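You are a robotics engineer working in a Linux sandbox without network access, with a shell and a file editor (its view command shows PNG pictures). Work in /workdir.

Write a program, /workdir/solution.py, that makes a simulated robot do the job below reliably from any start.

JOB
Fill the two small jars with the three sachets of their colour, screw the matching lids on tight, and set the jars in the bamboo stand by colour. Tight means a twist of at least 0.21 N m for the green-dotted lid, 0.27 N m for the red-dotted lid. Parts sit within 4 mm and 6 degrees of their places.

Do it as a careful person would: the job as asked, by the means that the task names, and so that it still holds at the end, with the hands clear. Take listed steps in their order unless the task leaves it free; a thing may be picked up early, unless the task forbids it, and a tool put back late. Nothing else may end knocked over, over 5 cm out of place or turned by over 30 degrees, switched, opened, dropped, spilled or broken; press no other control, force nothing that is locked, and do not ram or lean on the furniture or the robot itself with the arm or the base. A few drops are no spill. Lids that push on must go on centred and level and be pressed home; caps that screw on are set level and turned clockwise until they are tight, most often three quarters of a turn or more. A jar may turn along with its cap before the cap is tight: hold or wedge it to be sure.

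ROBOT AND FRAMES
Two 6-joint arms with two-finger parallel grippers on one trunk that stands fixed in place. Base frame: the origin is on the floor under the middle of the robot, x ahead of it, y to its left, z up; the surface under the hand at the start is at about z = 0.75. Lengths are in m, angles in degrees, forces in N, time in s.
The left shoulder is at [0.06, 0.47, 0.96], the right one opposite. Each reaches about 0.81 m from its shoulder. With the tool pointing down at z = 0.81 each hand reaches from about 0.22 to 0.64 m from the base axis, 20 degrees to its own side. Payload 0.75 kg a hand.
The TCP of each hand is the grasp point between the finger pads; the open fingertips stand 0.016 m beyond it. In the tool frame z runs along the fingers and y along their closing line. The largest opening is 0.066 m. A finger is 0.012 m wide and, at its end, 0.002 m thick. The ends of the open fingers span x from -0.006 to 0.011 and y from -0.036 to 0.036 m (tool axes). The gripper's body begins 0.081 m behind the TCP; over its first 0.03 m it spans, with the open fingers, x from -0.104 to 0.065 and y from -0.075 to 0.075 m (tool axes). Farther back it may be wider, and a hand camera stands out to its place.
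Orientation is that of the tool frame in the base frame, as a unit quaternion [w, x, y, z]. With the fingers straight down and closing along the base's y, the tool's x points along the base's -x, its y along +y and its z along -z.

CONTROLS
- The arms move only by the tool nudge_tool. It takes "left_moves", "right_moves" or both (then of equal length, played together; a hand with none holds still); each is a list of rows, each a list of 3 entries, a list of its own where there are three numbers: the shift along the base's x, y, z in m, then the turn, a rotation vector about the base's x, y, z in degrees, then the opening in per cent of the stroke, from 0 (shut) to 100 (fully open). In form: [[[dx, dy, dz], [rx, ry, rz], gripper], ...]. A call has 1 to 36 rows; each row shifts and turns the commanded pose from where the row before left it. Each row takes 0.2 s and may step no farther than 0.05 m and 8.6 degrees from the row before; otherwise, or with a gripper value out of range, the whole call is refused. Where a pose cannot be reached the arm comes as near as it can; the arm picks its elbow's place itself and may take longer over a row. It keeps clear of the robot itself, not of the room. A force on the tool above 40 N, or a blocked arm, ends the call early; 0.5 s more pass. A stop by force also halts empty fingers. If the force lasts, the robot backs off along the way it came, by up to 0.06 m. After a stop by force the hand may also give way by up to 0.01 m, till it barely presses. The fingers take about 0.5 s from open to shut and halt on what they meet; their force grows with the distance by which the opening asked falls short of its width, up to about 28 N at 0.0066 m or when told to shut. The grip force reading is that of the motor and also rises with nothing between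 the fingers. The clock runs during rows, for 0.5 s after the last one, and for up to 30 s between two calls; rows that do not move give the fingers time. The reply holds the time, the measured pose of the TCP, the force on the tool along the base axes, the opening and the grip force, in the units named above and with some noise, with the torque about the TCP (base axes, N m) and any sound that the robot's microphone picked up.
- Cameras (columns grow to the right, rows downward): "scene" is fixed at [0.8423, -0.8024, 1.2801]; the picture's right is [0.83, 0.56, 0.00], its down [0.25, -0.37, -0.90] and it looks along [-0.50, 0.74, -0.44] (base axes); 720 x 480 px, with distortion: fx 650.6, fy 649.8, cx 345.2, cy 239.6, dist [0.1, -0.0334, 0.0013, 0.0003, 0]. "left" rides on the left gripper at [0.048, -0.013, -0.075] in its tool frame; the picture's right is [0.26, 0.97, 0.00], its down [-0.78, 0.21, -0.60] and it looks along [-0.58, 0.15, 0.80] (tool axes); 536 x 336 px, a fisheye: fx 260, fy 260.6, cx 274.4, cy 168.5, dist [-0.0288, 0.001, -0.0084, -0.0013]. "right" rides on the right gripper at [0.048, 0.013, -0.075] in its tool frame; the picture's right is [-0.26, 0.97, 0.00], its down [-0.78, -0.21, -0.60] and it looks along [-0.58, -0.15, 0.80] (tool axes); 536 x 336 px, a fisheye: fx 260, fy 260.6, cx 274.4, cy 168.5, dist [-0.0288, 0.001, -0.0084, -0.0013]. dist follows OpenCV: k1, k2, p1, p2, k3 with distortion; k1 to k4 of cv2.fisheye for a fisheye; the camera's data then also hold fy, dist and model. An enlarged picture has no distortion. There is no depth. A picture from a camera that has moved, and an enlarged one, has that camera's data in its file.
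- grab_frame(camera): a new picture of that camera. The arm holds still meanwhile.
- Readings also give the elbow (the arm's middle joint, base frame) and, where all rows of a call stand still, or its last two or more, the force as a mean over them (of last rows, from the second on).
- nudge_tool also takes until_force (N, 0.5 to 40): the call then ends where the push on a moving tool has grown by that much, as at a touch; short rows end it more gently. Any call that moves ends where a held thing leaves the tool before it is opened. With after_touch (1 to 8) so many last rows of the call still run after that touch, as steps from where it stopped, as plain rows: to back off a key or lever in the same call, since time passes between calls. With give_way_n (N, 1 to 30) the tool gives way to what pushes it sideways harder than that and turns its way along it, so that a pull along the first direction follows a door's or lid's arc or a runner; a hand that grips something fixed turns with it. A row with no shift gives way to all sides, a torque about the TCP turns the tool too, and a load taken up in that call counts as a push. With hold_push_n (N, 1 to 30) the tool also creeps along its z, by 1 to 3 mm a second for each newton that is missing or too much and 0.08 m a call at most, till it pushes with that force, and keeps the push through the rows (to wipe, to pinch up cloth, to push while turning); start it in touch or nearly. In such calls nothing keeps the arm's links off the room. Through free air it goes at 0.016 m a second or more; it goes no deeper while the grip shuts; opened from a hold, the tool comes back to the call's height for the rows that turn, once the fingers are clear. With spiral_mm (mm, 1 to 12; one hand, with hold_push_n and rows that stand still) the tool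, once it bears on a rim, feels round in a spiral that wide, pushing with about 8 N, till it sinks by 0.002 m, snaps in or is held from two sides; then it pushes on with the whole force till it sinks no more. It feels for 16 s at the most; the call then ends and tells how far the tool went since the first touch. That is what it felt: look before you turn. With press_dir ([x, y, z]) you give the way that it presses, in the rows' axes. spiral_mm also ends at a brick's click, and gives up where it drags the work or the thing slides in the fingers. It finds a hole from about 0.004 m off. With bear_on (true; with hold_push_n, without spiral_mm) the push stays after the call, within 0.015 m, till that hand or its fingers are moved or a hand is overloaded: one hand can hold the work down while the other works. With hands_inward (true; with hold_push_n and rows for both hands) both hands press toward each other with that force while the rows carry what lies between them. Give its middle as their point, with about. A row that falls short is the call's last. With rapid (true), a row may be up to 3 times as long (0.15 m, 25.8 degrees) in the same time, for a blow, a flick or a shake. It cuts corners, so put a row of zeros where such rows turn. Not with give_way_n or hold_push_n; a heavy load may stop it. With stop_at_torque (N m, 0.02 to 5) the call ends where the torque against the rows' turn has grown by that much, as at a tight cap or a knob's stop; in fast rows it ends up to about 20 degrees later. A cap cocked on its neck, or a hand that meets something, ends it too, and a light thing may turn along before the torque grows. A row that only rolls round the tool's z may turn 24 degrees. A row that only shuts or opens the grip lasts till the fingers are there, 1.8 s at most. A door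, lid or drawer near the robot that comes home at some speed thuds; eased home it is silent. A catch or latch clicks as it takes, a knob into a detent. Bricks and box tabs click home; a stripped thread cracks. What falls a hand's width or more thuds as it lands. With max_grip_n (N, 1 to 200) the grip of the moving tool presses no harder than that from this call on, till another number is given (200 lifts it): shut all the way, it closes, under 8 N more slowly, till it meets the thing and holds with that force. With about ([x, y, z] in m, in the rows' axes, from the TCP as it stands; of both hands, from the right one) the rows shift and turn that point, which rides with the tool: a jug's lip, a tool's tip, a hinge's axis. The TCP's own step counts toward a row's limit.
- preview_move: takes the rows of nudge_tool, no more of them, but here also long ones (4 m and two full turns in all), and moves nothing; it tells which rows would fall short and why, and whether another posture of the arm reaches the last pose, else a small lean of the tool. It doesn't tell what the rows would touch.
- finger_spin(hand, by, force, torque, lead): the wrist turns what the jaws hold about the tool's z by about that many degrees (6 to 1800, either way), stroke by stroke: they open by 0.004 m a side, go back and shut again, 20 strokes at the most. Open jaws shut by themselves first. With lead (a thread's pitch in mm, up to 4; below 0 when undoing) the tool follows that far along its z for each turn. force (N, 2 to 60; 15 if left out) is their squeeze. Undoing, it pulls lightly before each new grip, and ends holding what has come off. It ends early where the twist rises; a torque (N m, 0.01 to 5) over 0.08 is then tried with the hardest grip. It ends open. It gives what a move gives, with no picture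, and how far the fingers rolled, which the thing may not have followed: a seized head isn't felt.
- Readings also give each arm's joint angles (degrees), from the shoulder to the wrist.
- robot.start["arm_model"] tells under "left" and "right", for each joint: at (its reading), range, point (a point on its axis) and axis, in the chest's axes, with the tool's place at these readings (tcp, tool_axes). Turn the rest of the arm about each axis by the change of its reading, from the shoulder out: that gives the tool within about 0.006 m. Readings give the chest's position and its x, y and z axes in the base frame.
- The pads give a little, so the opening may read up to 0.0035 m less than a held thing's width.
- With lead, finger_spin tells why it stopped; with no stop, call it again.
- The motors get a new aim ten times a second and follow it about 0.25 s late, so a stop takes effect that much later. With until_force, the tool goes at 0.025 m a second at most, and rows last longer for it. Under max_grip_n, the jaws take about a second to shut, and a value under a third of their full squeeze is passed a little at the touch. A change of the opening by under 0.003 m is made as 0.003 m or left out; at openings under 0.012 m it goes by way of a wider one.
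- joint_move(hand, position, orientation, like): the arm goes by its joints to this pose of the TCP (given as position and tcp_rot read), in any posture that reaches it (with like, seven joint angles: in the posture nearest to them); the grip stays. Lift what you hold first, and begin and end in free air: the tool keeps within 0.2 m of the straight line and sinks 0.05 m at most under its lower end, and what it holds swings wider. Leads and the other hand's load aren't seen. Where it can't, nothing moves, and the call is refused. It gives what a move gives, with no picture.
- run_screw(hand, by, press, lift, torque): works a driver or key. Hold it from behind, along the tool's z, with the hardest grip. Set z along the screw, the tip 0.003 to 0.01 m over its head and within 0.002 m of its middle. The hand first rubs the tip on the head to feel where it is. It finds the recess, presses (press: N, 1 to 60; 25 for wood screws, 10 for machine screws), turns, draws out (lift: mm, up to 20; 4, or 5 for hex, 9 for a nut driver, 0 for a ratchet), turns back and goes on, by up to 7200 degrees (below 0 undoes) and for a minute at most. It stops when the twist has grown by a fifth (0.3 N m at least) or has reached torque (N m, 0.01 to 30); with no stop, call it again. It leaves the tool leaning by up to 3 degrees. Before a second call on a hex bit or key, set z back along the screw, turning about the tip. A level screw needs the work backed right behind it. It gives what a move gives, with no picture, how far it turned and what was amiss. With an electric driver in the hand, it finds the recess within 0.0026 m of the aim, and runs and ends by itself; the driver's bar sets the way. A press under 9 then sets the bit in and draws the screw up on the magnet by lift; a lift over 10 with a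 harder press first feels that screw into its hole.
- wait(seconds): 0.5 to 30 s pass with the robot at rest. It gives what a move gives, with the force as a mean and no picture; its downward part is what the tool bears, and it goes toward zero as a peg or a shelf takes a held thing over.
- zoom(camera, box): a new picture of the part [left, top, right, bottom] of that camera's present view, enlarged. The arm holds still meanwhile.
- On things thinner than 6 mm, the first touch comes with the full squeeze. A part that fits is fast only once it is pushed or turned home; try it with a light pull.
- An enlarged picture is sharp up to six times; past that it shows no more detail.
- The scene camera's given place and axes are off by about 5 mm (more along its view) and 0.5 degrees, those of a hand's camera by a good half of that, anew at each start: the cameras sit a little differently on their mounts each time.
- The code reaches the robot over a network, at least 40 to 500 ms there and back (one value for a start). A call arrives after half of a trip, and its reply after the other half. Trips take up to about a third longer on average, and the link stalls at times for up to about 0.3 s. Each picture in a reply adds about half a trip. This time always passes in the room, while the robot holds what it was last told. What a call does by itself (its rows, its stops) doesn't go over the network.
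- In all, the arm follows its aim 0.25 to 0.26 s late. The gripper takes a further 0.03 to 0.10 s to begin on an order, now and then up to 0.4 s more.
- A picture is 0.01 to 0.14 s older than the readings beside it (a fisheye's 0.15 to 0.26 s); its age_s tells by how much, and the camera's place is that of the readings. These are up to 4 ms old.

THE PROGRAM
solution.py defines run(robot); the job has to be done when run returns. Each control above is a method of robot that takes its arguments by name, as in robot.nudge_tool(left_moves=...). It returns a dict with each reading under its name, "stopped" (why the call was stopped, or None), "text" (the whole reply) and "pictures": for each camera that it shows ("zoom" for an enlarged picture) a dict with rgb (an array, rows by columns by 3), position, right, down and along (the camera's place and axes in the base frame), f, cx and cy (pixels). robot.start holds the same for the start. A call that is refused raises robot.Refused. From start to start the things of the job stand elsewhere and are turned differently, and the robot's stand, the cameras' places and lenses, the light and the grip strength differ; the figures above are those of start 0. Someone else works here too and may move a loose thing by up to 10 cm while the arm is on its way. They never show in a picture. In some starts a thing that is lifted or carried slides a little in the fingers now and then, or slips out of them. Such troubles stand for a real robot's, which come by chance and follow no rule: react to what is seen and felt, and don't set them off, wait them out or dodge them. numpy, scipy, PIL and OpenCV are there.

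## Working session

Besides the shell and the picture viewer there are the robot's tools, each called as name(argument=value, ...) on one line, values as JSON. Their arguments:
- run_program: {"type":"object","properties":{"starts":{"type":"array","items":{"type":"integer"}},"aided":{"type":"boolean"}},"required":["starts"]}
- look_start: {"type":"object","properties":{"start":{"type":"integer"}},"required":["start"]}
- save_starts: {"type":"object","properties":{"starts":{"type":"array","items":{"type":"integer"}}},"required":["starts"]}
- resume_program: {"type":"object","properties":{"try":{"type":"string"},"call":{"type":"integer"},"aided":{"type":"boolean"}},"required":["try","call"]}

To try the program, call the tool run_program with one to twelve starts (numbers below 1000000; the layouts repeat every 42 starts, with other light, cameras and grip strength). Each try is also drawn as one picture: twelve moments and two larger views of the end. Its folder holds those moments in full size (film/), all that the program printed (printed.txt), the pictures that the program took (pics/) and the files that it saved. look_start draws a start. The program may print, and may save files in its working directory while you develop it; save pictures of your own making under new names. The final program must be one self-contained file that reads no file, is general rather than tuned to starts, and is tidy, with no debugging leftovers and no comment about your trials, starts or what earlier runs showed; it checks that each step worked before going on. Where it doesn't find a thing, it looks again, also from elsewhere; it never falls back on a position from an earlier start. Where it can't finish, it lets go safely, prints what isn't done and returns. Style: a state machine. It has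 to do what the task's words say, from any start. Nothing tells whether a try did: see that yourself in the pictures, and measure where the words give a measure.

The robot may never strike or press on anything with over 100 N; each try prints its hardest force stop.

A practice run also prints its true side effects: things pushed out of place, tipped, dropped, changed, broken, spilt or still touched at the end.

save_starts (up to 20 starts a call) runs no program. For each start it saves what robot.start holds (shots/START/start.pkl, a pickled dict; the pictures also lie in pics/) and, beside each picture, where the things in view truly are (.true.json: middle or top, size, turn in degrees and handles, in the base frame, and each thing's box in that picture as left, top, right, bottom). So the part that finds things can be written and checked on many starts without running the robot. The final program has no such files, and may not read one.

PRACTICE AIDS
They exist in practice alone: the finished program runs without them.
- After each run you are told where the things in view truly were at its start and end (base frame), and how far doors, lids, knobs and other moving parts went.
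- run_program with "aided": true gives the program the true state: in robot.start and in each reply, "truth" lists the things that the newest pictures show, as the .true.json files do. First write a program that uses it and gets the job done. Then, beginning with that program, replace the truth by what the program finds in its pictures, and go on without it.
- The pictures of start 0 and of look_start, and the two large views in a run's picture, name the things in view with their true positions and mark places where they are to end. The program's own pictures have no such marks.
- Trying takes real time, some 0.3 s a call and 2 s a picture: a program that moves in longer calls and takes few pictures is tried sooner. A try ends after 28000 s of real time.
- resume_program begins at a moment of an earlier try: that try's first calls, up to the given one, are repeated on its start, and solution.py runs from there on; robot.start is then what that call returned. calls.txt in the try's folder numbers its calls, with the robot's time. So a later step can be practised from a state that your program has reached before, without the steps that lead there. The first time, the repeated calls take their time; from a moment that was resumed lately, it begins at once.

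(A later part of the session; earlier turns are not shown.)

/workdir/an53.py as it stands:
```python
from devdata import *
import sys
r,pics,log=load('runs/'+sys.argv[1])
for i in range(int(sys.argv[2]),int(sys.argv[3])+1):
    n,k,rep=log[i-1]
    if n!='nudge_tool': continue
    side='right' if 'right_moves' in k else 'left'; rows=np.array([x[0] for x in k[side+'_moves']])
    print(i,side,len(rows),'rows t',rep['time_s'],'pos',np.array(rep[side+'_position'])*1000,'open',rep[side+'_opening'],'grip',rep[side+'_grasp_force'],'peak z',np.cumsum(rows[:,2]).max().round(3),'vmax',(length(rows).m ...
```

```bash
cd /workdir && cat src/40_scene.py src/45_table.py src/55_scout.py
```

```text
# ---------------------------------------------------------------- what is known

class Scene:
    """The things' poses and the errors of the arms' readings, estimated together by a Kalman filter."""

    ARM_SPREAD = np.r_[np.array([1, 0.7, 0.7, 2, 2, 2]) * DEG, 3 * MM, 3 * MM, 4.5 * MM, [0.3 * DEG] * 3]
    VIEW_NOISE = np.r_[[0.4 * MM] * 3, [0.08 * DEG] * 3]
    STANDING = np.r_[0.03, 0.03, 0.3 * MM, 0.05 * DEG, 0.05 * DEG, 0.2]
    GRIPPED = np.r_[2 * MM, 0.3 * MM, 2 * MM, 0.7 * DEG, 3 * DEG, 0.7 * DEG]
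    ON_NECK = np.r_[1.5 * MM, 1.5 * MM, 4 * MM, 5 * DEG, 5 * DEG, 0]
    FIXED = np.zeros(6)
    BENCH = (Body(box((-0.2, -0.8, 0.5), (0.183, 0.8, 0.848))), frame())

    def __init__(self, robot):
        self.arms = []
        self.arms += [Arm(robot, side, self.arms) for side in ("left", "right")]
        self.jars = {colour: Jar(colour + " jar", colour) for colour in COLOURS}
        self.lids = {colour: Lid(colour + "-dotted lid", colour) for colour in COLOURS}
        self.stand, self.rack = Stand("stand"), Rack("rack")
        self.sachets = [Sachet("sachet") for _ in Rack.PLACES]
        self.fingertips = {arm: Fingertips("fingertips") for arm in self.arms}
        self.loose = [self.stand, *self.lids.values(), *self.jars.values(), self.rack]
        self.things = self.loose + self.sachets
        members = self.arms + self.things + list(self.fingertips.values())
        ends = np.cumsum([12 if member in self.arms else 6 for member in members])
        self.state, self.doubt = np.zeros(ends[-1]), np.zeros((ends[-1], ends[-1]))
        for member, first, end in zip(members, np.r_[0, ends], ends):
            member.slots, member.errors = np.arange(first, end), self.state[first:end]
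        for arm, tips in self.fingertips.items():
            self.mistrust(arm)
            self.put(tips, arm, frame(), self.FIXED)
        for sachet in self.sachets:
            self.put_in_pocket(sachet)
        self.postures, self.surprises = {arm: arm.joints for arm in self.arms}, 0

    # -- bookkeeping

    def mistrust(self, arm):
        self.doubt[arm.slots, arm.slots] += self.ARM_SPREAD ** 2

    def put(self, thing, holder, held, spread):
        """Forget where a thing has been seen and expect it at a pose in a holder's frame."""
        thing.holder, thing.anchor, thing.errors[:] = holder, held, 0
        self.doubt[thing.slots] = self.doubt[:, thing.slots] = 0
        self.loosen(thing, spread)

    def loosen(self, thing, spread):
        """Allow for a thing's having shifted. In a hand the spread is one about the TCP."""
        lever = adjoint(inverse(thing.anchor)) if thing.holder in self.arms else np.eye(6)
        self.doubt[np.ix_(thing.slots, thing.slots)] += lever * spread ** 2 @ lever.T

    def put_down(self, thing, pose):
        self.put(thing, None, on_table(pose[:2, 3], heading(pose[:3, 0])), self.STANDING)

    def put_in_pocket(self, sachet):
        self.put(sachet, self.rack, frame(Rack.PLACES[self.sachets.index(sachet)] + Z * Rack.PLATE[2]), self.FIXED)

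    def put_in_hand(self, thing, arm):
        """The thing's x is made the way the hand faces, as far as its shape allows."""
        held = inverse(arm.pose) @ thing.pose
        facing = heading(held[2, :3] - held[0, :3])
        held = held @ turn(Z * (facing if thing.is_round else facing - wrap(facing, np.pi)))
        is_on_jar = isinstance(thing.holder, Jar)
        self.put(thing, arm, shifted(held, -Y * held[1, 3]), self.GRIPPED)
        thing.taken_from = thing.taken_from if is_on_jar else thing.pose

    def held_by(self, holder):
        return [thing for thing in self.things if thing.holder is holder]

    def solids(self, *left_out):
        """All that is known to be in the room, but for some things or arms and whatever they hold."""
        things = [thing for thing in self.things if thing.found and not set(thing.chain) & set(left_out)]
        solids = [(thing.body, thing.pose) for thing in things if not isinstance(thing.holder, Jar) or thing in self.loose]
        return [self.BENCH] + solids + [solid for arm in self.arms if arm not in left_out for solid in arm.solids(arm.joints)]

    # -- seeing

    def view(self, arm, picture, thing=None):
        """A test of which points a hand's picture shows, with nothing but the thing itself in the way."""
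        pose = thing.pose if thing else None
        solids = [solid for solid in self.solids() if not np.array_equal(solid[1], pose)]
        blockers = [(body, inverse(pose)) for body, pose in solids + arm.solids(picture.joints)[:1]]

        def in_view(points):
            seen = picture.contains(picture.pixels(points))
            for body, back in blockers:
                seen &= ~body.hides(apply(back, picture.eye), apply(back, points))
            return seen
        return in_view

    def absorb(self, arm, thing, sighting):
        """Take in a sighting, unless it doesn't agree with what is known."""
        for each in self.arms:
            self.doubt[each.slots[:6], each.slots[:6]] += (0.08 * DEG) ** 2 * np.abs(each.joints - self.postures[each])
            self.postures[each] = each.joints
        slots = np.unique(np.concatenate([link.slots for link in [arm] + thing.chain]))
        back, before = inverse(sighting.pose) @ sighting.picture.pose, self.state.copy()

        def miss(change):
            self.state[slots] = before[slots] + change
            return difference(back @ inverse(arm.camera_at(sighting.picture.joints)) @ thing.pose, frame())

        noise = np.linalg.inv(sighting.information) + adjoint(back) * self.VIEW_NOISE ** 2 @ adjoint(back).T
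        noise += np.diag(thing.unseen) + thing.misreading(back[:3, 3])
        change = np.zeros_like(before)
        for _ in range(3):
            now = miss(change[slots])
            slopes = np.stack([(miss(change[slots] + d) - now) / 1e-6 for d in np.eye(len(slots)) * 1e-6], 1)
            surprise = slopes @ change[slots] - now
            weight = np.linalg.inv(slopes @ self.doubt[np.ix_(slots, slots)] @ slopes.T + noise)
            gain = self.doubt[:, slots] @ slopes.T @ weight
            change = gain @ surprise
        sighting.oddness = np.sqrt(surprise @ weight @ surprise)
        agrees = sighting.oddness < 7
        self.state[:] = before + change * agrees
        self.doubt -= gain @ slopes @ self.doubt[slots] * agrees
        self.doubt = (self.doubt + self.doubt.T) / 2
        return agrees

    def shown(self, arm, thing):
        """The points of a thing's outline that a hand's camera should have in view, and their share."""
        arm.lens.pose, arm.lens.joints = arm.camera_at(arm.joints), arm.joints
        parts = thing.outline(apply(inverse(thing.pose), arm.lens.eye))
        points = apply(thing.pose, np.concatenate([part[1] for part in parts]))
        seen = self.view(arm, arm.lens, thing)(points)
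        return points[seen], seen.mean()

    def rough_fit(self, picture, thing, pose, reach):
        """The best match for a thing that may have slid over the table, or slid and swivelled between the fingers."""
        if thing.holder not in self.arms:
            return picture.match(thing, pose, reach)[1]
        hand = thing.holder.pose
        poses = [hand @ turn(Y * swivel * 3 * reach) @ inverse(hand) @ pose for swivel in range(-3, 4)]
        return max((picture.match(thing, each, reach, hand[:3, [0, 2]].T) for each in poses), key=lambda match: match[0])[1]

    def sight(self, arm, thing, reach=0.008):
        """Measure a thing within reach of where it is expected. Tells whether it is there."""
        points, share = self.shown(arm, thing)
        if share < 0.25:
            return False
        picture = arm.zoom((points[:, None] + box([-reach / 2] * 3, [reach / 2] * 3)).reshape(-1, 3))
        pose = self.rough_fit(picture, thing, self.rough_fit(picture, thing, thing.pose, reach), 5 * MM)
        sighting = Sighting(picture, thing, pose, self.view(arm, picture, thing))
        if sighting.cover < thing.least_cover:
            return False
        if not self.absorb(arm, thing, sighting):
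            doubt, self.surprises = self.doubt.copy(), self.surprises + 1
            self.loosen(thing, self.GRIPPED * 6 if thing.holder in self.arms else self.STANDING)
            if not self.absorb(arm, thing, sighting):
                self.doubt = doubt
                return False
        thing.is_missed = False
        return True

    def track(self, arm, thing):
        """Measure a thing that may have shifted a little, on the table or in the fingers."""
        if thing.holder in self.arms:
            self.loosen(thing, self.GRIPPED / 2)
        thing.is_missed = True
        return self.sight(arm, thing) or self.sight(arm, thing, 0.035)

    def sight_fingertips(self, arm):
        tips = self.fingertips[arm]
        picture = arm.zoom(apply(arm.pose, box((-0.015, -0.048, 0), (0.018, 0.048, 0.022))))
        sighting = Sighting(picture, tips, arm.pose, lambda points: picture.contains(picture.pixels(points)), (30, 10, 4))
        return sighting.cover > 0.7 and self.absorb(arm, tips, sighting)

    def discover(self, arm, picture, thing):
        """Search a wide picture for a thing that stands on the table, and measure it if it is there."""
        last_known = thing.found and thing.pose.copy()
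        others = [other for other in self.loose if not other.is_missed and not other.holder]
        guesses = [pose for pose in thing.guesses(picture)
                   if all(other.body.distance(apply(inverse(other.pose), pose[:3, 3] + Z * 0.01)) > 0.01 for other in others)]
        matches = sorted((picture.match(thing, pose, 0.025) for pose in guesses), key=lambda match: -match[0])
        for score, pose in matches[:2]:
            if score > 0.3:
                self.put_down(thing, pose)
                if self.sight(arm, thing, 0.012):
                    return True
        thing.anchor = None
        if last_known is not False:
            self.put_down(thing, last_known)
        return False

    @staticmethod
    def colour_share(arm, colour, points):
        """The share of these points at which a hand's camera sees a colour."""
        picture = arm.zoom(points)
        return np.mean(picture.sample(colour, picture.pixels(points)) > 0.4)

    def colour_votes(self, arm, picture, sachet):
        """How much of a sachet's face shows each colour, and how much of that face is in view."""
        toward = unit(apply(inverse(sachet.pose), picture.eye) - Z * 0.08)[1]
        face = grid(np.linspace(-0.012, 0.012, 5), [np.sign(toward) * 3.5 * MM], np.linspace(0.06, 0.104, 12))
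        points = apply(sachet.pose, face)
        pixels, seen = picture.pixels(points), self.view(arm, picture, sachet)(points)
        shares = [picture.sample(colour, pixels) > 0.4 for colour in COLOURS] + [seen]
        return np.mean(np.array(shares) & seen, 1) * abs(toward)


class TableMap:
    """Where the table is bare, and where low or tall clutter may stand.

    A place is free at some height if the cameras have seen the table top's colour through it.
    """

    CELL, LOW_CLUTTER = 0.01, 0.08
    LINES = np.arange(0.1, 0.9, CELL), np.arange(-0.7, 0.7, CELL)

    def __init__(self, scene, views):
        cells, shape = grid(*self.LINES, [TABLE]), [len(line) for line in self.LINES]
        near = np.min([thing.body.distance(apply(inverse(thing.pose), cells + Z * MM)) for thing in scene.loose], 0)
        heights, votes = (0, 0.065, 0.11), np.zeros((3, len(cells)))
        for arm, picture in views:
            picture.pose = arm.camera_at(picture.joints)
            in_view, tints = scene.view(arm, picture), np.diff(np.log(picture.sample("rgb", picture.pixels(cells)) + 10))
            seen = in_view(cells) & (unit(picture.eye - cells)[:, 2] > 0.3)
            round_things = seen & (near > 0.015) & (near < 0.04)
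            if round_things.sum() > 20:
                vote = seen * np.where(length(tints - np.median(tints[round_things], 0)) < 0.14, 3, -1)
                for layer, height in zip(votes, heights):
                    behind = picture.eye + (cells - picture.eye) / (1 - height / (picture.eye[2] - TABLE))
                    layer += self._at(vote.reshape(shape), behind)
        bare = cv2.medianBlur(((votes[0] > 0) | (near < 0.008)).astype(np.uint8).reshape(shape), 5)
        table = cv2.fillConvexPoly(np.zeros_like(bare), cv2.convexHull(cv2.findNonZero(bare)), 1)
        disc = cv2.getStructuringElement(cv2.MORPH_ELLIPSE, (9, 9))
        low, tall = (cv2.morphologyEx((layer < 0).reshape(shape) & within, cv2.MORPH_OPEN, disc)
                     for layer, within in zip(votes[1:], (table, table & (1 - bare))))
        self.room, self.low, self.tall = self._depths(bare), self._depths(low), self._depths(tall)

    def _depths(self, mask):
        """How deep each cell lies in a region; below zero outside it."""
        inside, outside = (cv2.distanceTransform(part, cv2.DIST_L2, 5) for part in (mask, 1 - mask))
        return np.clip(np.where(mask, inside - 0.5, 0.5 - outside) * self.CELL, -1, 1)

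    def _at(self, layer, points):
        return layer[tuple(np.clip(np.round((points[..., i] - line[0]) / self.CELL).astype(int), 0, len(line) - 1)
                           for i, line in enumerate(self.LINES))]

    def room_at(self, points):
        """How far bare table stretches round each point."""
        return self._at(self.room, points)

    def cost(self, solids):
        """The cost of coming near clutter. It is never prohibitive, since the map is on the safe side."""
        points = np.concatenate([apply(pose, body.points) for body, pose in solids])
        low = np.minimum(self._at(self.low, points), TABLE + self.LOW_CLUTTER - points[:, 2])
        return max(0.0, max(low.max(), self._at(self.tall, points).max()) / 0.006 + 3) ** 2 / 2


# ---------------------------------------------------------------- looking about

class Scout:
    """Takes the hand cameras about to find the things and to keep track of them."""

    # A view is (how far the hand is turned outward, its pitch, the distance, the angle between the fingers and the ray).
    VIEWS = ((0, 5, 0.30, 14), (45, 15, 0.29, 14), (-25, 15, 0.29, 14), (0, 35, 0.30, 14), (25, -10, 0.27, 14),
             (40, 35, 0.30, 14), (-20, -10, 0.27, 14), (0, 50, 0.30, 14), (70, 10, 0.29, 14), (15, 25, 0.38, 14),
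             (15, 55, 0.4, 14))

    def __init__(self, scene, plan):
        self.scene, self.plan = scene, plan
        self.wide_views, self.knows_fingers = [], set()

    def travel(self, arm, goal):
        if arm.miss(goal) > 3 * MM:
            arm.follow(self.plan.route(arm, goal))

    def withdraw(self, arm):
        self.travel(arm, self.plan.rest(arm))

    def look(self, arm):
        picture = arm.look()
        self.wide_views.append((arm, picture))
        if arm not in self.knows_fingers and arm.grip > 99 and self.scene.sight_fingertips(arm):
            self.knows_fingers.add(arm)
        return picture

    def look_round(self, arm, point, count):
        """Take a hand's camera to one free viewpoint of a point after another."""
        for aside, pitch, distance, slant in self.VIEWS:
            yaw = arm.bearing(point) + np.sign(arm.shoulder[1]) * aside * DEG
            tool = self.plan.viewpoint(arm, point, distance, yaw, pitch * DEG, slant * DEG)
            if count and tool is not None and tool[2, 3] > TABLE + 0.16:
                self.travel(arm, tool)
                count -= 1
                yield

    def search(self, arm, things):
        """Look over the table from one lookout after another till the things are found."""
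        for lookout in self.plan.lookouts(arm):
            if not any(thing.is_missed for thing in things):
                break
            self.travel(arm, lookout)
            picture = self.look(arm)
            for thing in things:
                if thing.is_missed and thing.found:
                    self.scene.sight(arm, thing, 0.012)
            for thing in things:
                if thing.is_missed:
                    picture.pose = arm.camera_at(picture.joints)
                    self.scene.discover(arm, picture, thing)

    def check(self, arm, thing, times=1):
        """Measure a thing from good viewpoints, and tell whether it is still about where it was."""
        thing.is_missed = True
        for _ in self.look_round(arm, thing.at(thing.eye_level), times + 2):
            times -= self.scene.sight(arm, thing, 0.012)
            if not times:
                break
        return not thing.is_missed

    def finds_in_pocket(self, arm, sachet):
        """Whether a sachet that has got away from the fingers is back in its pocket."""
        last_known, votes = sachet.pose, np.zeros(3)
        self.scene.put_in_pocket(sachet)
        for _ in self.look_round(arm, sachet.at(0.08), 3):
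            votes += self.scene.colour_votes(arm, arm.look(), sachet)
        is_there = votes[COLOURS.index(sachet.colour)] > 0.35 * votes[2]
        if not is_there:
            self.scene.put_down(sachet, last_known)
        return is_there

    def calibrate(self, arm, things):
        """Seeing the same things from several sides reveals the errors of an arm's readings."""
        scene = self.scene
        for _ in range(3):
            scene.surprises = 0
            for _ in self.look_round(arm, np.mean([thing.at(0.02) for thing in things[:3]], 0), 5):
                self.look(arm)
                if scene.stand.found and not scene.sight(arm, scene.stand, 0.025):
                    scene.sight(arm, scene.stand, 0.07)
                for thing in things:
                    if thing is not scene.stand:
                        scene.sight(arm, thing, 0.025)
            if scene.surprises < 2:
                return
            self.forget_calibration(arm)

    def forget_calibration(self, arm):
        self.scene.mistrust(arm)
        self.knows_fingers.discard(arm)
        for thing in self.scene.loose:
            if thing.found and not thing.holder and (thing is self.scene.rack) == (arm is self.plan.left):
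                self.scene.loosen(thing, self.scene.STANDING)

    def read_colours(self, arm):
        """Tell the sachets' colours from the arm's wide pictures."""
        votes = np.zeros((len(self.scene.sachets), 3))
        for _, picture in [view for view in self.wide_views if view[0] is arm][-5:]:
            picture.pose = arm.camera_at(picture.joints)
            votes += [self.scene.colour_votes(arm, picture, sachet) for sachet in self.scene.sachets]
        greenness = (votes[:, 0] - votes[:, 1]) / (votes[:, 2] + 0.01)
        require(np.sum(greenness > 0.1) == np.sum(greenness < -0.1) == 3, "the sachets' colours aren't plain")
        for sachet, value in zip(self.scene.sachets, greenness):
            sachet.colour = "green" if value > 0 else "red"
```

```bash
cd /workdir && cat src/50_plans.py src/dev.py
```

```text
# ---------------------------------------------------------------- plans

def side_grip(height, pitch):
    """The tool's pose in the frame of a jar that it holds from the side."""
    return frame((-0.006, 0, height), tool_axes(0, pitch * DEG))


LEVEL_GRIPS = [(0, side_grip(0.085, 84)), (0.6, side_grip(0.092, 84))]
ANY_GRIPS = LEVEL_GRIPS + [(4, side_grip(0.09, 70)), (8, side_grip(0.09, 55))]
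LID_GRIP = frame(Z * 0.0205, tool_axes(0))
SACHET_GRIPS = [frame(Z * 0.11, tool_axes(0, pitch * DEG)) for pitch in (30, 22, 38, 14, 46)]
SACHET_OPENING = 0.024

# While it is filled the jar leans away from the right hand, so that the sachets stack on its lower wall.
# A station is a frame at the jar's foot: x along the sachets' width, y toward that wall, z along the jar.
STATION_LEAN, STATION_TO_JAR = 24 * DEG, turn(Z * 110 * DEG)


class Planner:
    """Chooses ways, grips and places that keep the arms clear of the room and of their own limits."""

    TABLE_TOP = (Body(box((0.2, -0.8, TABLE - 0.1), (1.0, 0.8, TABLE))), frame())

    def __init__(self, scene):
        self.scene, self.table, self.troubled = scene, None, []
        self.left, self.right = scene.arms

    def room(self, *left_out):
        return self.scene.solids(*self.scene.arms, *left_out)

    def clutter(self, solids):
        return self.table.cost(solids) if self.table else 0.0

    def pose_costs(self, arm, tools, room, opening, load=()):
        """The costs of taking up these tool poses, more where something went wrong. load lists solids in the tool's frame."""
        yield 3 * sum(length(difference(tool, pose) * np.repeat((20, 6), 3)) < 1 for tool in tools for pose in self.troubled)
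        postures = [arm.joints_for(tool) for tool in tools]
        yield sum(arm.strain(q) for q in postures)
        for q, tool in zip(postures, tools):
            solids = arm.solids(q, opening) + [(body, tool @ held) for body, held in load]
            yield self.clutter(solids)
            yield sum(crowding(min(gap(solid, other) for solid in solids)) for other in room)

    def route(self, arm, goal):
        """Joint angles, one a row, that lead through free air to a pose: up, across and down.

        A jar is kept upright and low, and goes round things rather than over them.
        """
        start, room = arm.pose, self.scene.solids(arm) + [self.TABLE_TOP]
        load = [(thing.body, thing.held) for thing in self.scene.held_by(arm)]
        jars = [thing for thing in self.scene.held_by(arm) if isinstance(thing, Jar)]

        def moving(q):
            solids = arm.solids(q)
            return solids + [(body, solids[0][1] @ held) for body, held in load]

        def gaps(solids):
            return np.array([min(gap(solid, other, 0.025) for solid in solids) for other in room])

        def rows(height, across, detour):
            path = [arm.joints]
            over_start, over_goal = (shifted(pose, Z * max(0, height - pose[2, 3])) for pose in (start, goal))
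            path += arm.line(path[-1], over_start) if height > start[2, 3] else []
            halfway = shifted(stepped(over_start, difference(over_goal, over_start) / 2), detour)
            for pose in [halfway] * bool(detour.any()) + [over_goal]:
                path += across(path[-1], pose)
            return np.array(path + (arm.line(path[-1], goal) if height > goal[2, 3] else []))

        def costs(option):
            yield (30 if jars else 6) * (option[0] - heights[0]) + 0.5 * (option[1] == arm.arc) + 6 * length(option[2])
            path = rows(*option)
            yield 0.01 * len(path) + 50 * (length(path[-1] - arm.joints_for(goal)) > DEG)
            yield max(0, max(map(arm.strain, path)) - strain_at_ends)
            yield UNFIT * any(tilt(arm.tool_at(q) @ jar.held) > 45 * DEG for jar in jars for q in path)
            worst = np.zeros(len(room) + 1)
            for solids in map(moving, np.concatenate([path[1:], (path[1:] + path[:-1]) / 2])):
                now = [crowding(margin) * (margin < allowed) for margin, allowed in zip(gaps(solids), at_ends)]
                now = np.maximum(worst, now + [self.clutter(solids) - clutter_at_ends])
                yield (now - worst).sum()
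                worst = now

        ends = moving(arm.joints), moving(arm.joints_for(goal))
        at_ends = np.minimum(gaps(ends[0]), np.maximum(gaps(ends[1]), 3 * MM)) - MM
        clutter_at_ends = max(map(self.clutter, ends))
        strain_at_ends = min(max(arm.strain(arm.joints), arm.strain(arm.joints_for(goal))), UNFIT / 2)
        heights = min(start[2, 3], goal[2, 3]) + np.arange(0, 0.32, 0.03)
        options = list(itertools.product(heights, (arm.line, arm.arc), [Z * 0]))
        ways = (heights[:4], [arm.line]) if jars else (heights[::3], [arm.line, arm.arc])
        options += itertools.product(*ways, [*ring(6) * 0.07, *ring(8) * 0.14])
        best, _ = cheapest(options, costs)
        require(best, f"the {arm.side} arm has no free way")
        return list(rows(*best)[1:])

    def rest(self, arm):
        """A pose out of the other arm's way."""
        yaw = np.sign(arm.shoulder[1]) * -45 * DEG
        return frame(arm.shoulder + level(yaw) * 0.24 + Z * 0.06, tool_axes(yaw))

    def lookouts(self, arm):
        """Poses from which a hand's camera overlooks its side of the table."""
        for reach, inward, pitch in ((0.3, 40, -5), (0.3, 55, 20), (0.24, 15, -10), (0.24, 15, 20), (0.3, 70, 0), (0.36, 55, 35)):
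            yaw = np.sign(arm.shoulder[1]) * -inward * DEG
            yield frame(arm.shoulder + level(yaw) * reach + Z * 0.06, tool_axes(yaw, pitch * DEG))

    def viewpoint(self, arm, point, distance, yaw, pitch, slant):
        """The tool pose that has a point in view at a slant to the fingers, or None if it isn't free."""
        axes = tool_axes(yaw, pitch)
        ray = axes @ (-np.sin(slant), 0, np.cos(slant))
        tool = frame(point - ray * distance - axes @ (arm.mount[:3, 3] * (1, 0, 1)), axes)
        load = [(thing.body, thing.held) for thing in self.scene.held_by(arm)]
        return tool if sum(self.pose_costs(arm, [tool], self.scene.solids(arm), arm.opening, load)) < 2 else None

    def side_hold(self, arm, place, room, grips):
        """The best tool pose for holding a jar at a place from the side, and its cost."""
        def tool(aside, grip):
            return frame(place[:3, 3], rot(Z * (arm.bearing(place[:3, 3]) + aside))) @ grip[1]

        def costs(option):
            yield option[1][0] + (option[0] / (35 * DEG)) ** 2
            hold = tool(*option)
            yield arm.wobble(hold)
            yield from self.pose_costs(arm, [hold, backed(hold), shifted(backed(hold), Z * 0.08)], room, STROKE)

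        best, cost = cheapest(itertools.product(np.arange(-70, 71, 7) * DEG, grips), costs)
        return best and tool(*best), cost

    def lid_hold(self, lid, room):
        """The best tool pose for picking up a lid, and its cost."""
        def tool(aside):
            return on_table(lid.at(0), self.right.bearing(lid.at(0)) + aside) @ LID_GRIP

        def costs(aside):
            yield (aside / (120 * DEG)) ** 2
            yield from self.pose_costs(self.right, [tool(aside), backed(tool(aside), 0.06)], room, STROKE)

        best, cost = cheapest(np.arange(-150, 151, 15) * DEG, costs)
        return None if best is None else tool(best), cost

    def wound_back(self, point):
        """A lid's pose at a point from which the right wrist can turn it farthest clockwise."""
        return frame(point, rot(Z * (self.right.bearing(point) + 150 * DEG)))

    def sachet_hold(self, sachet):
        """The tool pose for taking a sachet from the rack, with the hand on its own side."""
        flipped = sachet.pose[:3, 0] @ level(self.left.bearing(sachet.at(0))) < 0
        pose = sachet.pose @ turn(Z * np.pi * flipped)

        def cost(grip):
            tools = [shifted(pose @ grip, Z * lift) for lift in (0, 0.14)]
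            return self.left.wobble(tools[0]) / 4 + sum(self.pose_costs(self.left, tools, [], SACHET_OPENING))

        return pose @ min(SACHET_GRIPS, key=cost)

    @staticmethod
    def jar_view(grip):
        """Where in a station the left hand holds its sachet while its camera looks at the jar."""
        return np.array([-max(0.055, 0.26 * np.tan(np.pi - tilt(grip)) - 0.07), 0, 0.165])

    def station(self, jar):
        """Where the right hand holds a jar for the left one to fill it."""
        room = self.room()
        picks = [self.sachet_hold(sachet) for sachet in self.scene.held_by(self.scene.rack) if sachet.colour == jar.colour]
        grips = [grip for grip in SACHET_GRIPS if any(abs(tilt(grip) - tilt(pick)) < 3 * DEG for pick in picks)] or SACHET_GRIPS[:1]
        picking = [solid for pick in picks for lift in (0, 0.07, 0.14)
                   for solid in self.left.solids(self.left.joints_for(shifted(pick, Z * lift)), SACHET_OPENING)]

        def pose(x, y, height, yaw):
            return frame((x, y, TABLE + height), rot(Z * yaw) @ rot(-X * STATION_LEAN))

        def costs(option):
            yield 12 * option[2] + ((option[3] + 40 * DEG) / (40 * DEG)) ** 2 + 3 * abs(option[1] + 0.06)
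            station = pose(*option)
            hold = station @ STATION_TO_JAR @ inverse(jar.held)
            fills = [station @ foot @ grip for grip in grips for foot in (
                frame(Z * 0.045), frame(Z * 0.134), frame(Z * 0.17, rot(-Y * 15 * DEG)), frame(self.jar_view(grip)))]
            holding = self.right.solids(self.right.joints_for(hold)) + [(jar.body, station)]
            yield 2 * (self.table.room_at(station[:3, 3]) < Jar.RADIUS) + 3 * (self.right.joints_for(hold)[4] > 0)
            yield 2 * self.left.wobble(fills[1]) + max(map(self.left.wobble, fills[2::4])) / 2 + self.right.wobble(hold) / 4
            yield from self.pose_costs(self.right, [hold], room, None, [(jar.body, jar.held)])
            yield from self.pose_costs(self.left, fills, room + holding[:2], SACHET_OPENING)
            yield 2 * crowding(min(gap(solid, other) for solid in holding for other in picking) - 0.01) if picks else 0

        options = grid(np.arange(0.27, 0.5, 0.04), np.arange(-0.22, 0.1, 0.04), (0.035, 0.07, 0.15),
                       np.arange(-55, 21, 15) * DEG)
        best, _ = cheapest(options, costs)
        require(best is not None, "there is no room for filling the " + jar.name)
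        return pose(*best)

    def places(self, jar, costs, *left_out):
        """The best place on the bare table to set a jar down, and its cost. costs(place, room) rates one."""
        room = self.room(jar, *left_out)
        points = grid(np.arange(0.24, 0.7, 0.015), np.arange(-0.6, 0.2, 0.015))

        def all_costs(place):
            yield crowding(2 * (self.table.room_at(place[:3, 3]) - Jar.RADIUS))
            rating = costs(place, room)
            yield next(rating)
            yield sum(crowding(1.5 * gap((jar.body, place), other)) for other in room)
            yield from rating
            yield self.side_hold(self.right, place, room, [(0, inverse(jar.held))] if jar.holder else LEVEL_GRIPS)[1]

        return cheapest(map(on_table, points[self.table.room_at(points) > Jar.RADIUS]), all_costs)

    def capping_costs(self, jar, place, room):
        """The costs of screwing a jar's lid on at a place, with the left hand steadying the jar."""
        turning = frame(place[:3, 3] + Z * (Jar.LID_SET + 0.04), tool_axes(self.right.bearing(place[:3, 3])))
        reaching = frame(place[:3, 3], rot(Z * self.left.bearing(place[:3, 3]))) @ LEVEL_GRIPS[0][1]
        yield (sum(arm.strain(arm.joints_for(tool)) for arm, tool in ((self.right, turning), (self.left, reaching)))
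               + self.right.wobble(shifted(turning, -Z * 0.02)))
        hold, cost = self.side_hold(self.left, place, room, LEVEL_GRIPS)
        yield cost
        lid = self.scene.lids[jar.colour]
        if not lid.holder:
            steadying = self.left.solids(self.left.joints_for(hold), 2 * Jar.RADIUS) + [(jar.body, place)]
            yield self.lid_hold(lid, [solid for solid in room if solid[0] is not Lid.body or apart(solid[1], lid.pose) > MM] + steadying)[1]

    def capping_place(self, jar, *left_out):
        return self.places(jar, functools.partial(self.capping_costs, jar), *left_out)

    def parking_place(self, jar):
        """A place where a jar is in nobody's way."""
        scene = self.scene
        lids = [lid for lid in scene.lids.values() if not lid.holder]
        others = [other for other in scene.jars.values() if other is not jar and not other.holder]

        def costs(place, room):
            crowded = [apart(place, lid.pose) - 0.065 for lid in lids]
            crowded += [apart(place, scene.stand.well(colour)) - 0.06 for colour in COLOURS]
            yield (sum(crowding(margin / 2.5) for margin in crowded)
                   + 25 * max(0, 0.92 - length(place[:2, 3] - self.left.shoulder[:2])))
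            for other in others:
                room = self.room(jar, other) + [(jar.body, place)]
                yield self.side_hold(self.right, other.pose, room, ANY_GRIPS)[1]

        return self.places(jar, costs)

    def easiest(self, jars):
        return min(jars, key=lambda jar: self.side_hold(self.right, jar.pose, self.room(jar), LEVEL_GRIPS)[1])

    def next_to_cap(self, jars):
        """The jar to go on with, and whether it can be capped where it stands or has to be moved."""
        ready, cost = cheapest(jars, lambda jar: self.capping_costs(jar, jar.pose, self.room(jar)))
        if cost < 20:
            return ready, True
        jar = self.easiest(jars)
        other, = set(self.scene.jars.values()) - {jar}
        moved = self.capping_place(jar)[1]
        cleared = self.capping_place(jar, other)[1] + 12 if moved > 12 else UNFIT
        if ready and cost < min(moved, cleared) + 12:
            return ready, True
        return jar if moved <= cleared else other, False

    def grips_for_well(self, jar, room):
        """The grips that a jar may be taken or held with, each with the cost of setting it in its well."""
        grips = [(0, inverse(jar.held))] if jar.holder else ANY_GRIPS
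        return [(self.side_hold(self.right, self.scene.stand.well(jar.colour), room, [grip])[1], grip[1]) for grip in grips]

    def next_to_stand(self, jars):
        """The jar to begin with, so that neither is in the way of the other."""
        def costs(order):
            yield 6 * (not order[0].holder)
            poses = {jar: jar.pose for jar in self.scene.jars.values()}
            for jar in order:
                room = self.room(*poses) + [(other.body, pose) for other, pose in poses.items() if other is not jar]
                poses[jar], grips = self.scene.stand.well(jar.colour), self.grips_for_well(jar, room)
                yield grips[0][0] if jar.holder else self.side_hold(self.right, jar.pose, room, grips)[1]

        order, _ = cheapest(itertools.permutations(jars), costs)
        return order[0] if order else None


# ---- development only
import pickle, sys, traceback, time
np.set_printoptions(suppress=True, linewidth=200, precision=1)
class Tap:
    def __init__(s, robot):
        s._r = robot; s.start = robot.start; s.Refused = robot.Refused; s.log = []; s.npic = 3
    def __getattr__(s, name):
        f = getattr(s._r, name)
        def g(**k):
            r = f(**k)
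            s.log.append((name, k, {a: ({c: {x: y for x, y in p.items() if x != 'rgb'} for c, p in b.items()} if a == 'pictures' else b) for a, b in r.items()}))
            return r
        return g
    def save(s):
        pickle.dump(s.log, open('log.pkl', 'wb'))
        pickle.dump({k: v for k, v in s.start.items()}, open('start.pkl', 'wb'))
TAP = None
def N(): return '#%d' % len(TAP.log) if TAP else ''
def dev_run(robot, body):
    import contextlib
    global TAP
    TAP = Tap(robot)
    with open('out.txt', 'w') as f, contextlib.redirect_stdout(f):
        try: body(TAP)
        except BaseException: traceback.print_exc(file=f); print(traceback.format_exc()[-300:], file=sys.stderr)
        finally: TAP.save()
def pz(p): return '%s y%.0f t%.1f' % (p[:3, 3] * 1000 - [0, 0, 750], heading(p[:3, 0]) / DEG, tilt(p) / DEG)
def wrap_method(cls, name):
    def deco(f):
        old = getattr(cls, name)
        setattr(cls, name, lambda self, *a, **k: f(old, self, *a, **k))
    return deco
LAST = {}
@wrap_method(Sighting, '__init__')
def _(old, self, *a, **k):
    old(self, *a, **k); LAST['s'] = self
@wrap_method(Scene, 'sight')
def _(old, self, arm, thing, *a, **k):
    LAST['s'] = None; before = thing.pose; r = old(self, arm, thing, *a, **k); s = LAST['s']
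    if s is not None:
        print('   ', N(), 'sight', arm.side[0], thing.name, 'OK' if r else 'NO', 'cov %.2f odd %.1f' % (s.cover, getattr(s, 'oddness', -1)), 'saw', (s.pose[:3, 3] - before[:3, 3]) * 1000, 'now', pz(thing.pose), true_of(TAP.log[-1][2], thing))
        SEEN.append((len(TAP.log), arm.side, thing.name, before, s.pose, s.picture.pose, bool(r)))
    return r
SEEN = []
@wrap_method(Scene, 'sight_fingertips')
def _(old, self, arm):
    r = old(self, arm); print('   ', N(), 'tips', arm.side, r, '%.2f' % LAST['s'].cover, arm.errors[6:9] * 1000); return r
@wrap_method(Arm, 'settle')
def _(old, self, goal, *a, **k):
    n = len(TAP.log)
    try: old(self, goal, *a, **k)
    finally:
        d = difference(self.pose, goal); print('   ', N(), 'settle', self.side[0], len(TAP.log) - n, 'calls', d[:3] * 1000, d[3:] / DEG, 'q', np.round(self.joints / DEG))
def true_of(reply, thing):
    key = {'stand': 'stand', 'rack': 'rack'}.get(thing.name) or ('sachet' if isinstance(thing, Sachet) else 'small jar' if isinstance(thing, Jar) else thing.name)
    mid = {Stand: 0.012, Rack: 0.025, Sachet: 0.06, Jar: 0.067, Lid: 0.008}[type(thing)]
    T = reply.get('truth'); T = T.get('things', T) if isinstance(T, dict) else T
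    c = [t for t in T or [] if key in t['name'] and (key == 'rack' or 'rack' not in t['name']) and 'centre' in t]
    if not c: return ''
    t = min(c, key=lambda t: length(np.array(t['centre']) - thing.at(mid)))
    return 'ERR %s tilt %s/%.1f' % ((thing.at(mid) - t['centre']) * 1000, t.get('tilt'), tilt(thing.pose) / DEG)
@wrap_method(Arm, 'dip')
def _(old, self, entry, depth):
    n = len(TAP.log); old(self, entry, depth); d = difference(self.pose, entry); print('   ', N(), 'dip', len(TAP.log) - n, 'calls', d[:3] * 1000, d[3:] / DEG, 'F', self.reading[self.side + '_force'])
@wrap_method(Scout, 'forget_calibration')
def _(old, self, arm):
    print('   ', N(), 'FORGET', arm.side, self.scene.surprises); old(self, arm)
@wrap_method(Job, 'sticks_out')
def _(old, self, *a):
    r = old(self, *a); print('   ', N(), 'sticks_out', a, r); return r
PEEKS = []
def traced(name):
    def f(old, self):
        print(N(), name, self.jar.name if self.jar else '', 't %.0f' % self.right.reading['time_s'], 'open %.1f %.1f' % (self.left.opening * 1000, self.right.opening * 1000), flush=True)
        STATES.append((len(TAP.log), name, pickle.dumps(snapshot(self))))
        return old(self)
    old = getattr(Job, name); g = lambda self: f(old, self); g.__name__ = name; setattr(Job, name, g)
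def snapshot(job):
    sc = job.scene; M = sc.arms + sc.things
    return dict(state=sc.state, doubt=sc.doubt, things=[(t.anchor, M.index(t.holder) if t.holder else None, t.colour) for t in sc.things],
                arms=[(a.joints, a.command, a.grip, a.lag, a.lag_doubt) for a in sc.arms], jar=job.jar and job.jar.colour,
                sachet=job.sachet and sc.sachets.index(job.sachet), tight=[j.colour for j in job.tight])
STATES = []
for _n in 'survey choose_step take_jar present_jar pick_sachet insert_sachet sink_sachet put_jar steady_jar pick_lid lift_lid set_lid screw_lid stand_jar inspect recover find_again finish'.split(): traced(_n)
@wrap_method(Arm, 'move')
def _(old, self, *goals, **k):
    old(self, *goals, **k)
    if k.get('touching'):
        d = difference(self.pose, goals[-1]); print('   ', N(), 'touch', self.side[0], d[:3] * 1000, d[3:] / DEG, 'F', self.reading[self.side + '_force'])
@wrap_method(Job, 'twist_stroke')
def _(old, self, needed):
    n = len(TAP.log); h = self.right.pose[2, 3]
    try: return old(self, needed)
    finally: print('   ', N(), 'twist', [(round(r['right_joint angles'][-1]), r['right_wrist_torque'][2]) for _, _, r in TAP.log[n:]][-8:], 'sank %.1f' % ((h - self.right.pose[2, 3]) * 1000), 'open', self.right.opening, self.left.opening)
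def dump_truth(job):
    r = job.robot.grab_frame(camera='scene'); T = r.get('truth'); T = T.get('things', T) if isinstance(T, dict) else T
    for t in T or []:
        if 'centre' in t and any(k in t['name'] for k in ('jar', 'lid', 'sachet')): print('      TRUE', t['name'][:18], np.round(np.array(t['centre']) * 1000 - [0, 0, 750]), t.get('yaw'), t.get('tilt'))
@wrap_method(Job, 'recover')
def _(old, self):
    dump_truth(self); return old(self)
Job.recover.__name__ = 'recover'
def body(robot):
    job = Job(robot)
    try: job.run()
    finally:
        print('cpu', time.process_time(), 't', job.right.reading['time_s'])
        pickle.dump(dict(seen=SEEN, peeks=PEEKS, states=STATES, table=job.plan.table and job.plan.table.__dict__), open('survey.pkl', 'wb'))
        print('troubles', job.troubles, 'left', len(job.unfilled()), len(job.uncapped()), len(job.unplaced()), file=sys.stderr)
def run(robot): dev_run(robot, body)
```

```bash
cd /workdir && grep -n "stand_jar\|take_jar\|put_jar" runs/025_start37/out.txt | head -30; ./lg.sh 025_start37 485 560 200 | head -70; cat lg.sh tr.sh
```

```text
43:#70 take_jar green jar t 84 open 65.9 65.9
99:#157 put_jar green jar t 276 open 20.0 56.6
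107:#166 take_jar red jar t 310 open 20.0 65.9
164:#253 put_jar red jar t 500 open 20.2 56.6
200:#355 take_jar red jar t 682 open 65.9 65.9
207:#369 put_jar red jar t 724 open 65.9 56.5
215:#381 take_jar green jar t 747 open 65.9 65.9
222:#396 put_jar green jar t 777 open 65.9 56.6
258:#488 take_jar red jar t 951 open 65.9 65.9
266:#502 put_jar red jar t 989 open 65.9 56.5
268:#504 stand_jar red jar t 992 open 65.9 56.5
271:stand_jar: the red jar has slipped out
 #485 touch r [-0.4 -0.9 -2.9] [-0.2 0.4 0. ] F [0.2, 0.7, -2.2]
 #487 touch l [-1.4 -1.4 1. ] [-0.2 -0.2 -0.2] F [0.7, -1.5, -3.0]
 #488 sight l green jar OK cov 0.70 odd 1.0 saw [0.5 0.9 -0.4] now [285.8 -148.4 0. ] y90 t0.0 ERR [7.8 -0.4 0. ] tilt 0/0.0
#488 choose_step green jar t 951 open 65.9 65.9
#488 take_jar red jar t 951 open 65.9 65.9
 #492 sight r stand OK cov 0.98 odd 0.3 saw [0.3 -0.1 -0.1] now [482.6 -153.2 0.2] y71 t0.0 ERR [7.6 -0.2 0.2] tilt 0/0.0
 #495 sight r red jar OK cov 0.62 odd 0.8 saw [0.7 -0.1 0.6] now [509.9 -360.7 0.1] y14 t0.0 ERR [7.9 -0.7 0.1] tilt 0/0.0
 #496 settle r 1 calls [-0.5 -0.2 0.7] [-0.1 0.1 0.3] q [13. 36. 146. 0. -84. 3.]
 #499 settle r 3 calls [0.1 0.1 0.2] [-0.1 -0.1 0.1] q [13. 38. 137. 1. -76. 3.]
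 #501 touch r [-2.1 -0.4 -4.8] [-0.2 0.5 0.1] F [2.3, 0.3, -7.3]
 #502 sight r red jar OK cov 0.62 odd 0.6 saw [-0.5 0.3 -1.3] now [506.6 -361.4 18.9] y14 t0.8 ERR [7.6 -0.4 -0.1] tilt 1/0.8
#502 choose_step red jar t 989 open 65.9 56.5
#502 put_jar red jar t 989 open 65.9 56.5
 #504 sight r red jar OK cov 0.64 odd 0.3 saw [-0.1 0. 0.6] now [506.2 -361.5 18.7] y14 t1.1 ERR [7.5 -0.5 -0.3] tilt 1/1.1
#504 stand_jar red jar t 992 open 65.9 56.5
 #506 sight r red jar NO cov 0.20 odd -1.0 saw [7.2 5.2 -5.5] now [495.9 -108.9 44.1] y54 t0.4 ERR [10.3 8. 21.1] tilt 11/0.4
 #507 sight r red jar NO cov 0.31 odd -1.0 saw [-12. -27.1 -13.9] now [495.8 -108.9 44.1] y54 t0.5 ERR [10.4 8. 21.1] tilt 11/0.5
stand_jar: the red jar has slipped out
 TRUE bamboo jar stand [475. -153. 12.] 71.0 0
 TRUE small jar [278. -148. 67.] 97.0 0
 TRUE slim tea sachet [285. -137. 65.] -27.0 92
 TRUE slim tea sachet [281. -152. 65.] -28.0 92
 TRUE slim tea sachet [284. -145. 65.] -27.0 92
 TRUE small jar [486. -117. 90.] -68.0 11
 TRUE slim tea sachet [492. -116. 88.] -56.0 85
 TRUE slim tea sachet [497. -110. 87.] -56.0 85
 TRUE slim tea sachet [484. -118. 89.] -56.0 84
 TRUE green-dotted lid [278. -148. 129.] 81.0 0
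 TRUE red-dotted lid [488. -106. 152.] 27.0 11
 TRUE sachet rack [338. 1. 25.] -91.0 0
#508 recover red jar t 997 open 65.9 56.6
 #509 sight r red jar NO cov 0.22 odd -1.0 saw [9.6 6.5 -4.9] now [495.9 -108.9 44.1] y54 t0.5 ERR [9.5 8.1 21.1] tilt 11/0.5
 #510 sight r red jar NO cov 0.39 odd -1.0 saw [-10.5 -25.6 -13.9] now [495.9 -108.9 44.2] y54 t0.5 ERR [9.5 8.1 21.2] tilt 11/0.5
 #512 touch r [0.9 -1.2 -1.8] [-0. 0.1 -0.4] F [1.0, -0.9, -4.1]
#512 find_again red jar t 1004 open 65.9 65.9
 #515 sight r stand OK cov 0.97 odd 1.9 saw [-1.7 -0.5 -0.5] now [482.6 -153.2 0.2] y71 t0.0 ERR [7.6 -0.2 0.2] tilt 0/0.0
 #516 sight r green jar OK cov 0.87 odd 1.1 saw [0.5 -2. 1.1] now [285.8 -148.5 0. ] y90 t0.0 ERR [7.8 -0.4 0. ] tilt 0/0.0
 #517 sight r red jar NO cov 0.00 odd -1.0 saw [16.9 9. -0.1] now [495.9 -108.9 0. ] y54 t0.0 ERR [-21.1 -88.9 25. ] tilt 100/0.0
 #520 sight r red jar NO cov 0.00 odd -1.0 saw [0. 12.4 -0.9] now [495.9 -108.9 0. ] y54 t0.0 ERR [-21.1 -88.9 25. ] tilt 100/0.0
 #521 sight r rack OK cov 1.00 odd 0.1 saw [1. 4.6 -0.1] now [346.9 5.2 -0. ] y-91 t0.0 ERR [8.9 4.2 -0. ] tilt 0/0.0
 #522 sight r red jar NO cov 0.14 odd -1.0 saw [0.8 -3.4 -2.4] now [483.4 -50.5 0. ] y0 t0.0 ERR [-33.6 -30.5 25. ] tilt 100/0.0
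 #531 sight r red jar NO cov 0.00 odd -1.0 saw [5.4 14.8 0. ] now [495.9 -108.9 0. ] y54 t0.0 ERR [-21.1 -88.9 25. ] tilt 100/0.0
 #535 sight l red jar NO cov 0.00 odd -1.0 saw [-15.8 15. 0. ] now [495.9 -108.9 0. ] y54 t0.0 ERR [-21.1 -88.9 25. ] tilt 100/0.0
 #538 sight l red jar NO cov 0.00 odd -1.0 saw [-11.6 17. 0. ] now [495.9 -108.9 0. ] y54 t0.0 ERR [-21.1 -88.9 25. ] tilt 100/0.0
 #545 sight l red jar NO cov 0.00 odd -1.0 saw [-17. 17. 0.] now [495.9 -108.9 0. ] y54 t0.0 ERR [-21.1 -88.9 25. ] tilt 100/0.0
 #548 sight l red jar NO cov 0.00 odd -1.0 saw [-17. 14. 0.] now [495.9 -108.9 0. ] y54 t0.0 ERR [-21.1 -88.9 25. ] tilt 100/0.0
find_again: the red jar isn't found
 TRUE bamboo jar stand [475. -153. 12.] 71.0 0
 TRUE small jar [278. -148. 67.] 97.0 0
 TRUE slim tea sachet [285. -137. 65.] -27.0 92
 TRUE slim tea sachet [281. -152. 65.] -28.0 92
 TRUE slim tea sachet [284. -145. 65.] -27.0 92
 TRUE small jar [517. -20. 42.] 21.0 100
 TRUE slim tea sachet [518. -17. 34.] 20.0 22
 TRUE slim tea sachet [513. -23. 29.] 19.0 22
 TRUE slim tea sachet [520. -13. 40.] 21.0 22
 TRUE green-dotted lid [278. -148. 129.] 81.0 0
 TRUE red-dotted lid [494. 36. 31.] -120.0 100
 TRUE sachet rack [338. 1. 25.] -91.0 0
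#550 recover red jar t 1062 open 65.9 65.9
#550 find_again red jar t 1062 open 65.9 65.9
 #553 sight r stand OK cov 0.98 odd 1.9 saw [-0.6 0.2 0.1] now [482.6 -153.2 0.2] y71 t0.0 ERR [7.6 -0.2 0.2] tilt 0/0.0
 #554 sight r green jar OK cov 0.91 odd 1.2 saw [-0.5 0.1 0.9] now [286. -148.6 0. ] y90 t0.0 ERR [8. -0.6 0. ] tilt 0/0.0
 #555 sight r red jar NO cov 0.09 odd -1.0 saw [20.3 13.9 -3.5] now [495.9 -108.9 0. ] y54 t0.0 ERR [-21.1 -88.9 25. ] tilt 100/0.0
 #558 sight r red jar NO cov 0.00 odd -1.0 saw [-0.5 12.8 -0.7] now [495.9 -108.9 0. ] y54 t0.0 ERR [-21.1 -88.9 25. ] tilt 100/0.0
 #559 sight r rack OK cov 1.00 odd 0.2 saw [0.4 -5. -0.3] now [347.4 0.7 -0. ] y-91 t0.0 ERR [9.4 -0.3 -0. ] tilt 0/0.0
 #560 sight r red jar NO cov 0.19 odd -1.0 saw [4.5 7.4 -3.2] now [484.3 -52.5 0. ] y0 t0.0 ERR [-32.7 -32.5 25. ] tilt 100/0.0
#!/bin/bash
# log lines of run $1 between calls $2 and $3
awk -v a=$2 -v b=$3 '{ if (match($0,/#[0-9]+/)) n=substr($0,RSTART+1,RLENGTH-1)+0; if (n>=a && n<=b) print }' runs/$1/out.txt | sed 's/  */ /g; s/\[ /[/g' | cut -c1-${4:-150}
#!/bin/bash
# troubles of a run batch
for d in runs/$1_*; do echo "== $d $(tail -1 $d/out.txt | cut -c1-60)"; grep -B${2:-1} -E "^[a-z_]+: " $d/out.txt | grep -v '^--' | sed 's/  */ /g' | cut -c1-150 | head -${3:-6}; done
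```

View /workdir/runs/025_start37/film.png

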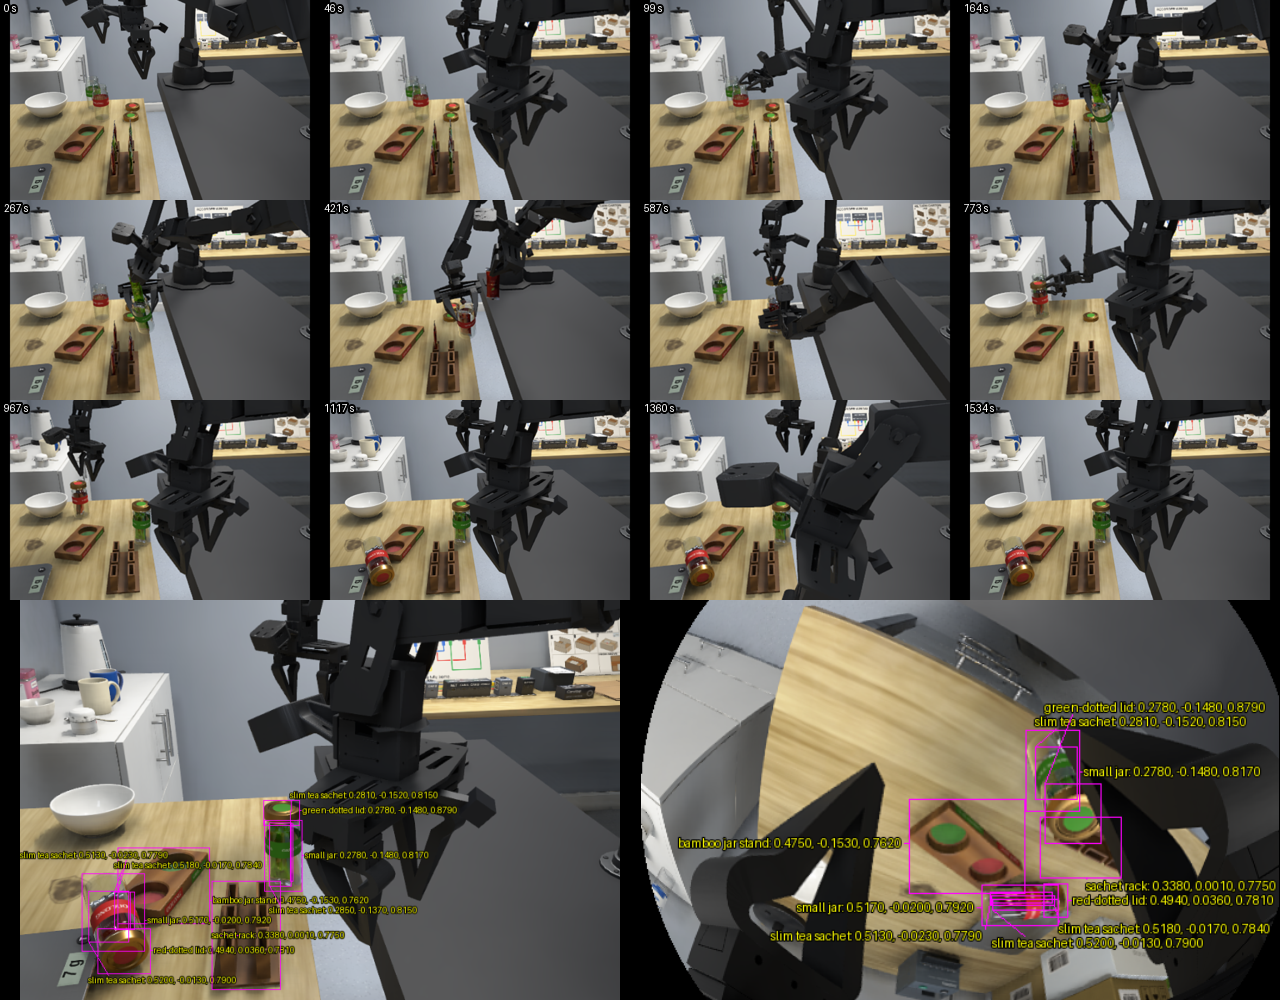

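```bash
cd /workdir && python3 an53.py 025_start37 503 512; python3 an40.py 025_start37 504 506 507; cat an40.py; ls tmp | head -30
```

```text
503 left 4 rows t 991.6 pos [ 229.5  305.5 1016. ] open 0.0659 grip 0.1 peak z 0.004 vmax 0.02 None None
505 right 18 rows t 996.8 pos [ 496.6 -118.6  878.3] open 0.0566 grip 26.3 peak z 0.029 vmax 0.14 None None
511 right 3 rows t 1000.9 pos [ 496.8 -118.4  879.2] open 0.0659 grip 0.1 peak z 0.0 vmax 0.0 None None
512 right 9 rows t 1003.5 pos [ 468.  -159.5  882.5] open 0.0659 grip 0.0 peak z 0.009 vmax 0.06 None None
import sys
from devdata import *
run='runs/'+sys.argv[1]; r,pics,log=load(run); sc=Scene(r)
seen={e[0]:e for e in pickle.load(open(run+'/survey.pkl','rb'))['seen']}
ims=[];ids=[int(x) for x in sys.argv[2:]]
for i in ids:
    a,p=pic(sc,pics[i]); _,side,name,before,saw,cam,ok=seen[i]; p.pose=cam; th=[t for t in sc.things if t.name==name][0]
    im=draw(p,th,before,col=(255,255,0)); ims.append(draw(p,th,saw,im))
tile(ims,min(len(ims),3),labels=ids)
a.png
a.txt
an1.pkl
b.txt
cases.pkl
dips.pkl
e1.py
e2.py
e3.py
e4.py
e5.py
e6.py
e7.py
e8.py
exp.py
f0.txt
f1.txt
finger.pkl
lagrows.pkl
lay0.png
lay1.png
m.png
m1.png
m2.png
rack.pkl
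stand.pkl
surveys.pkl
```

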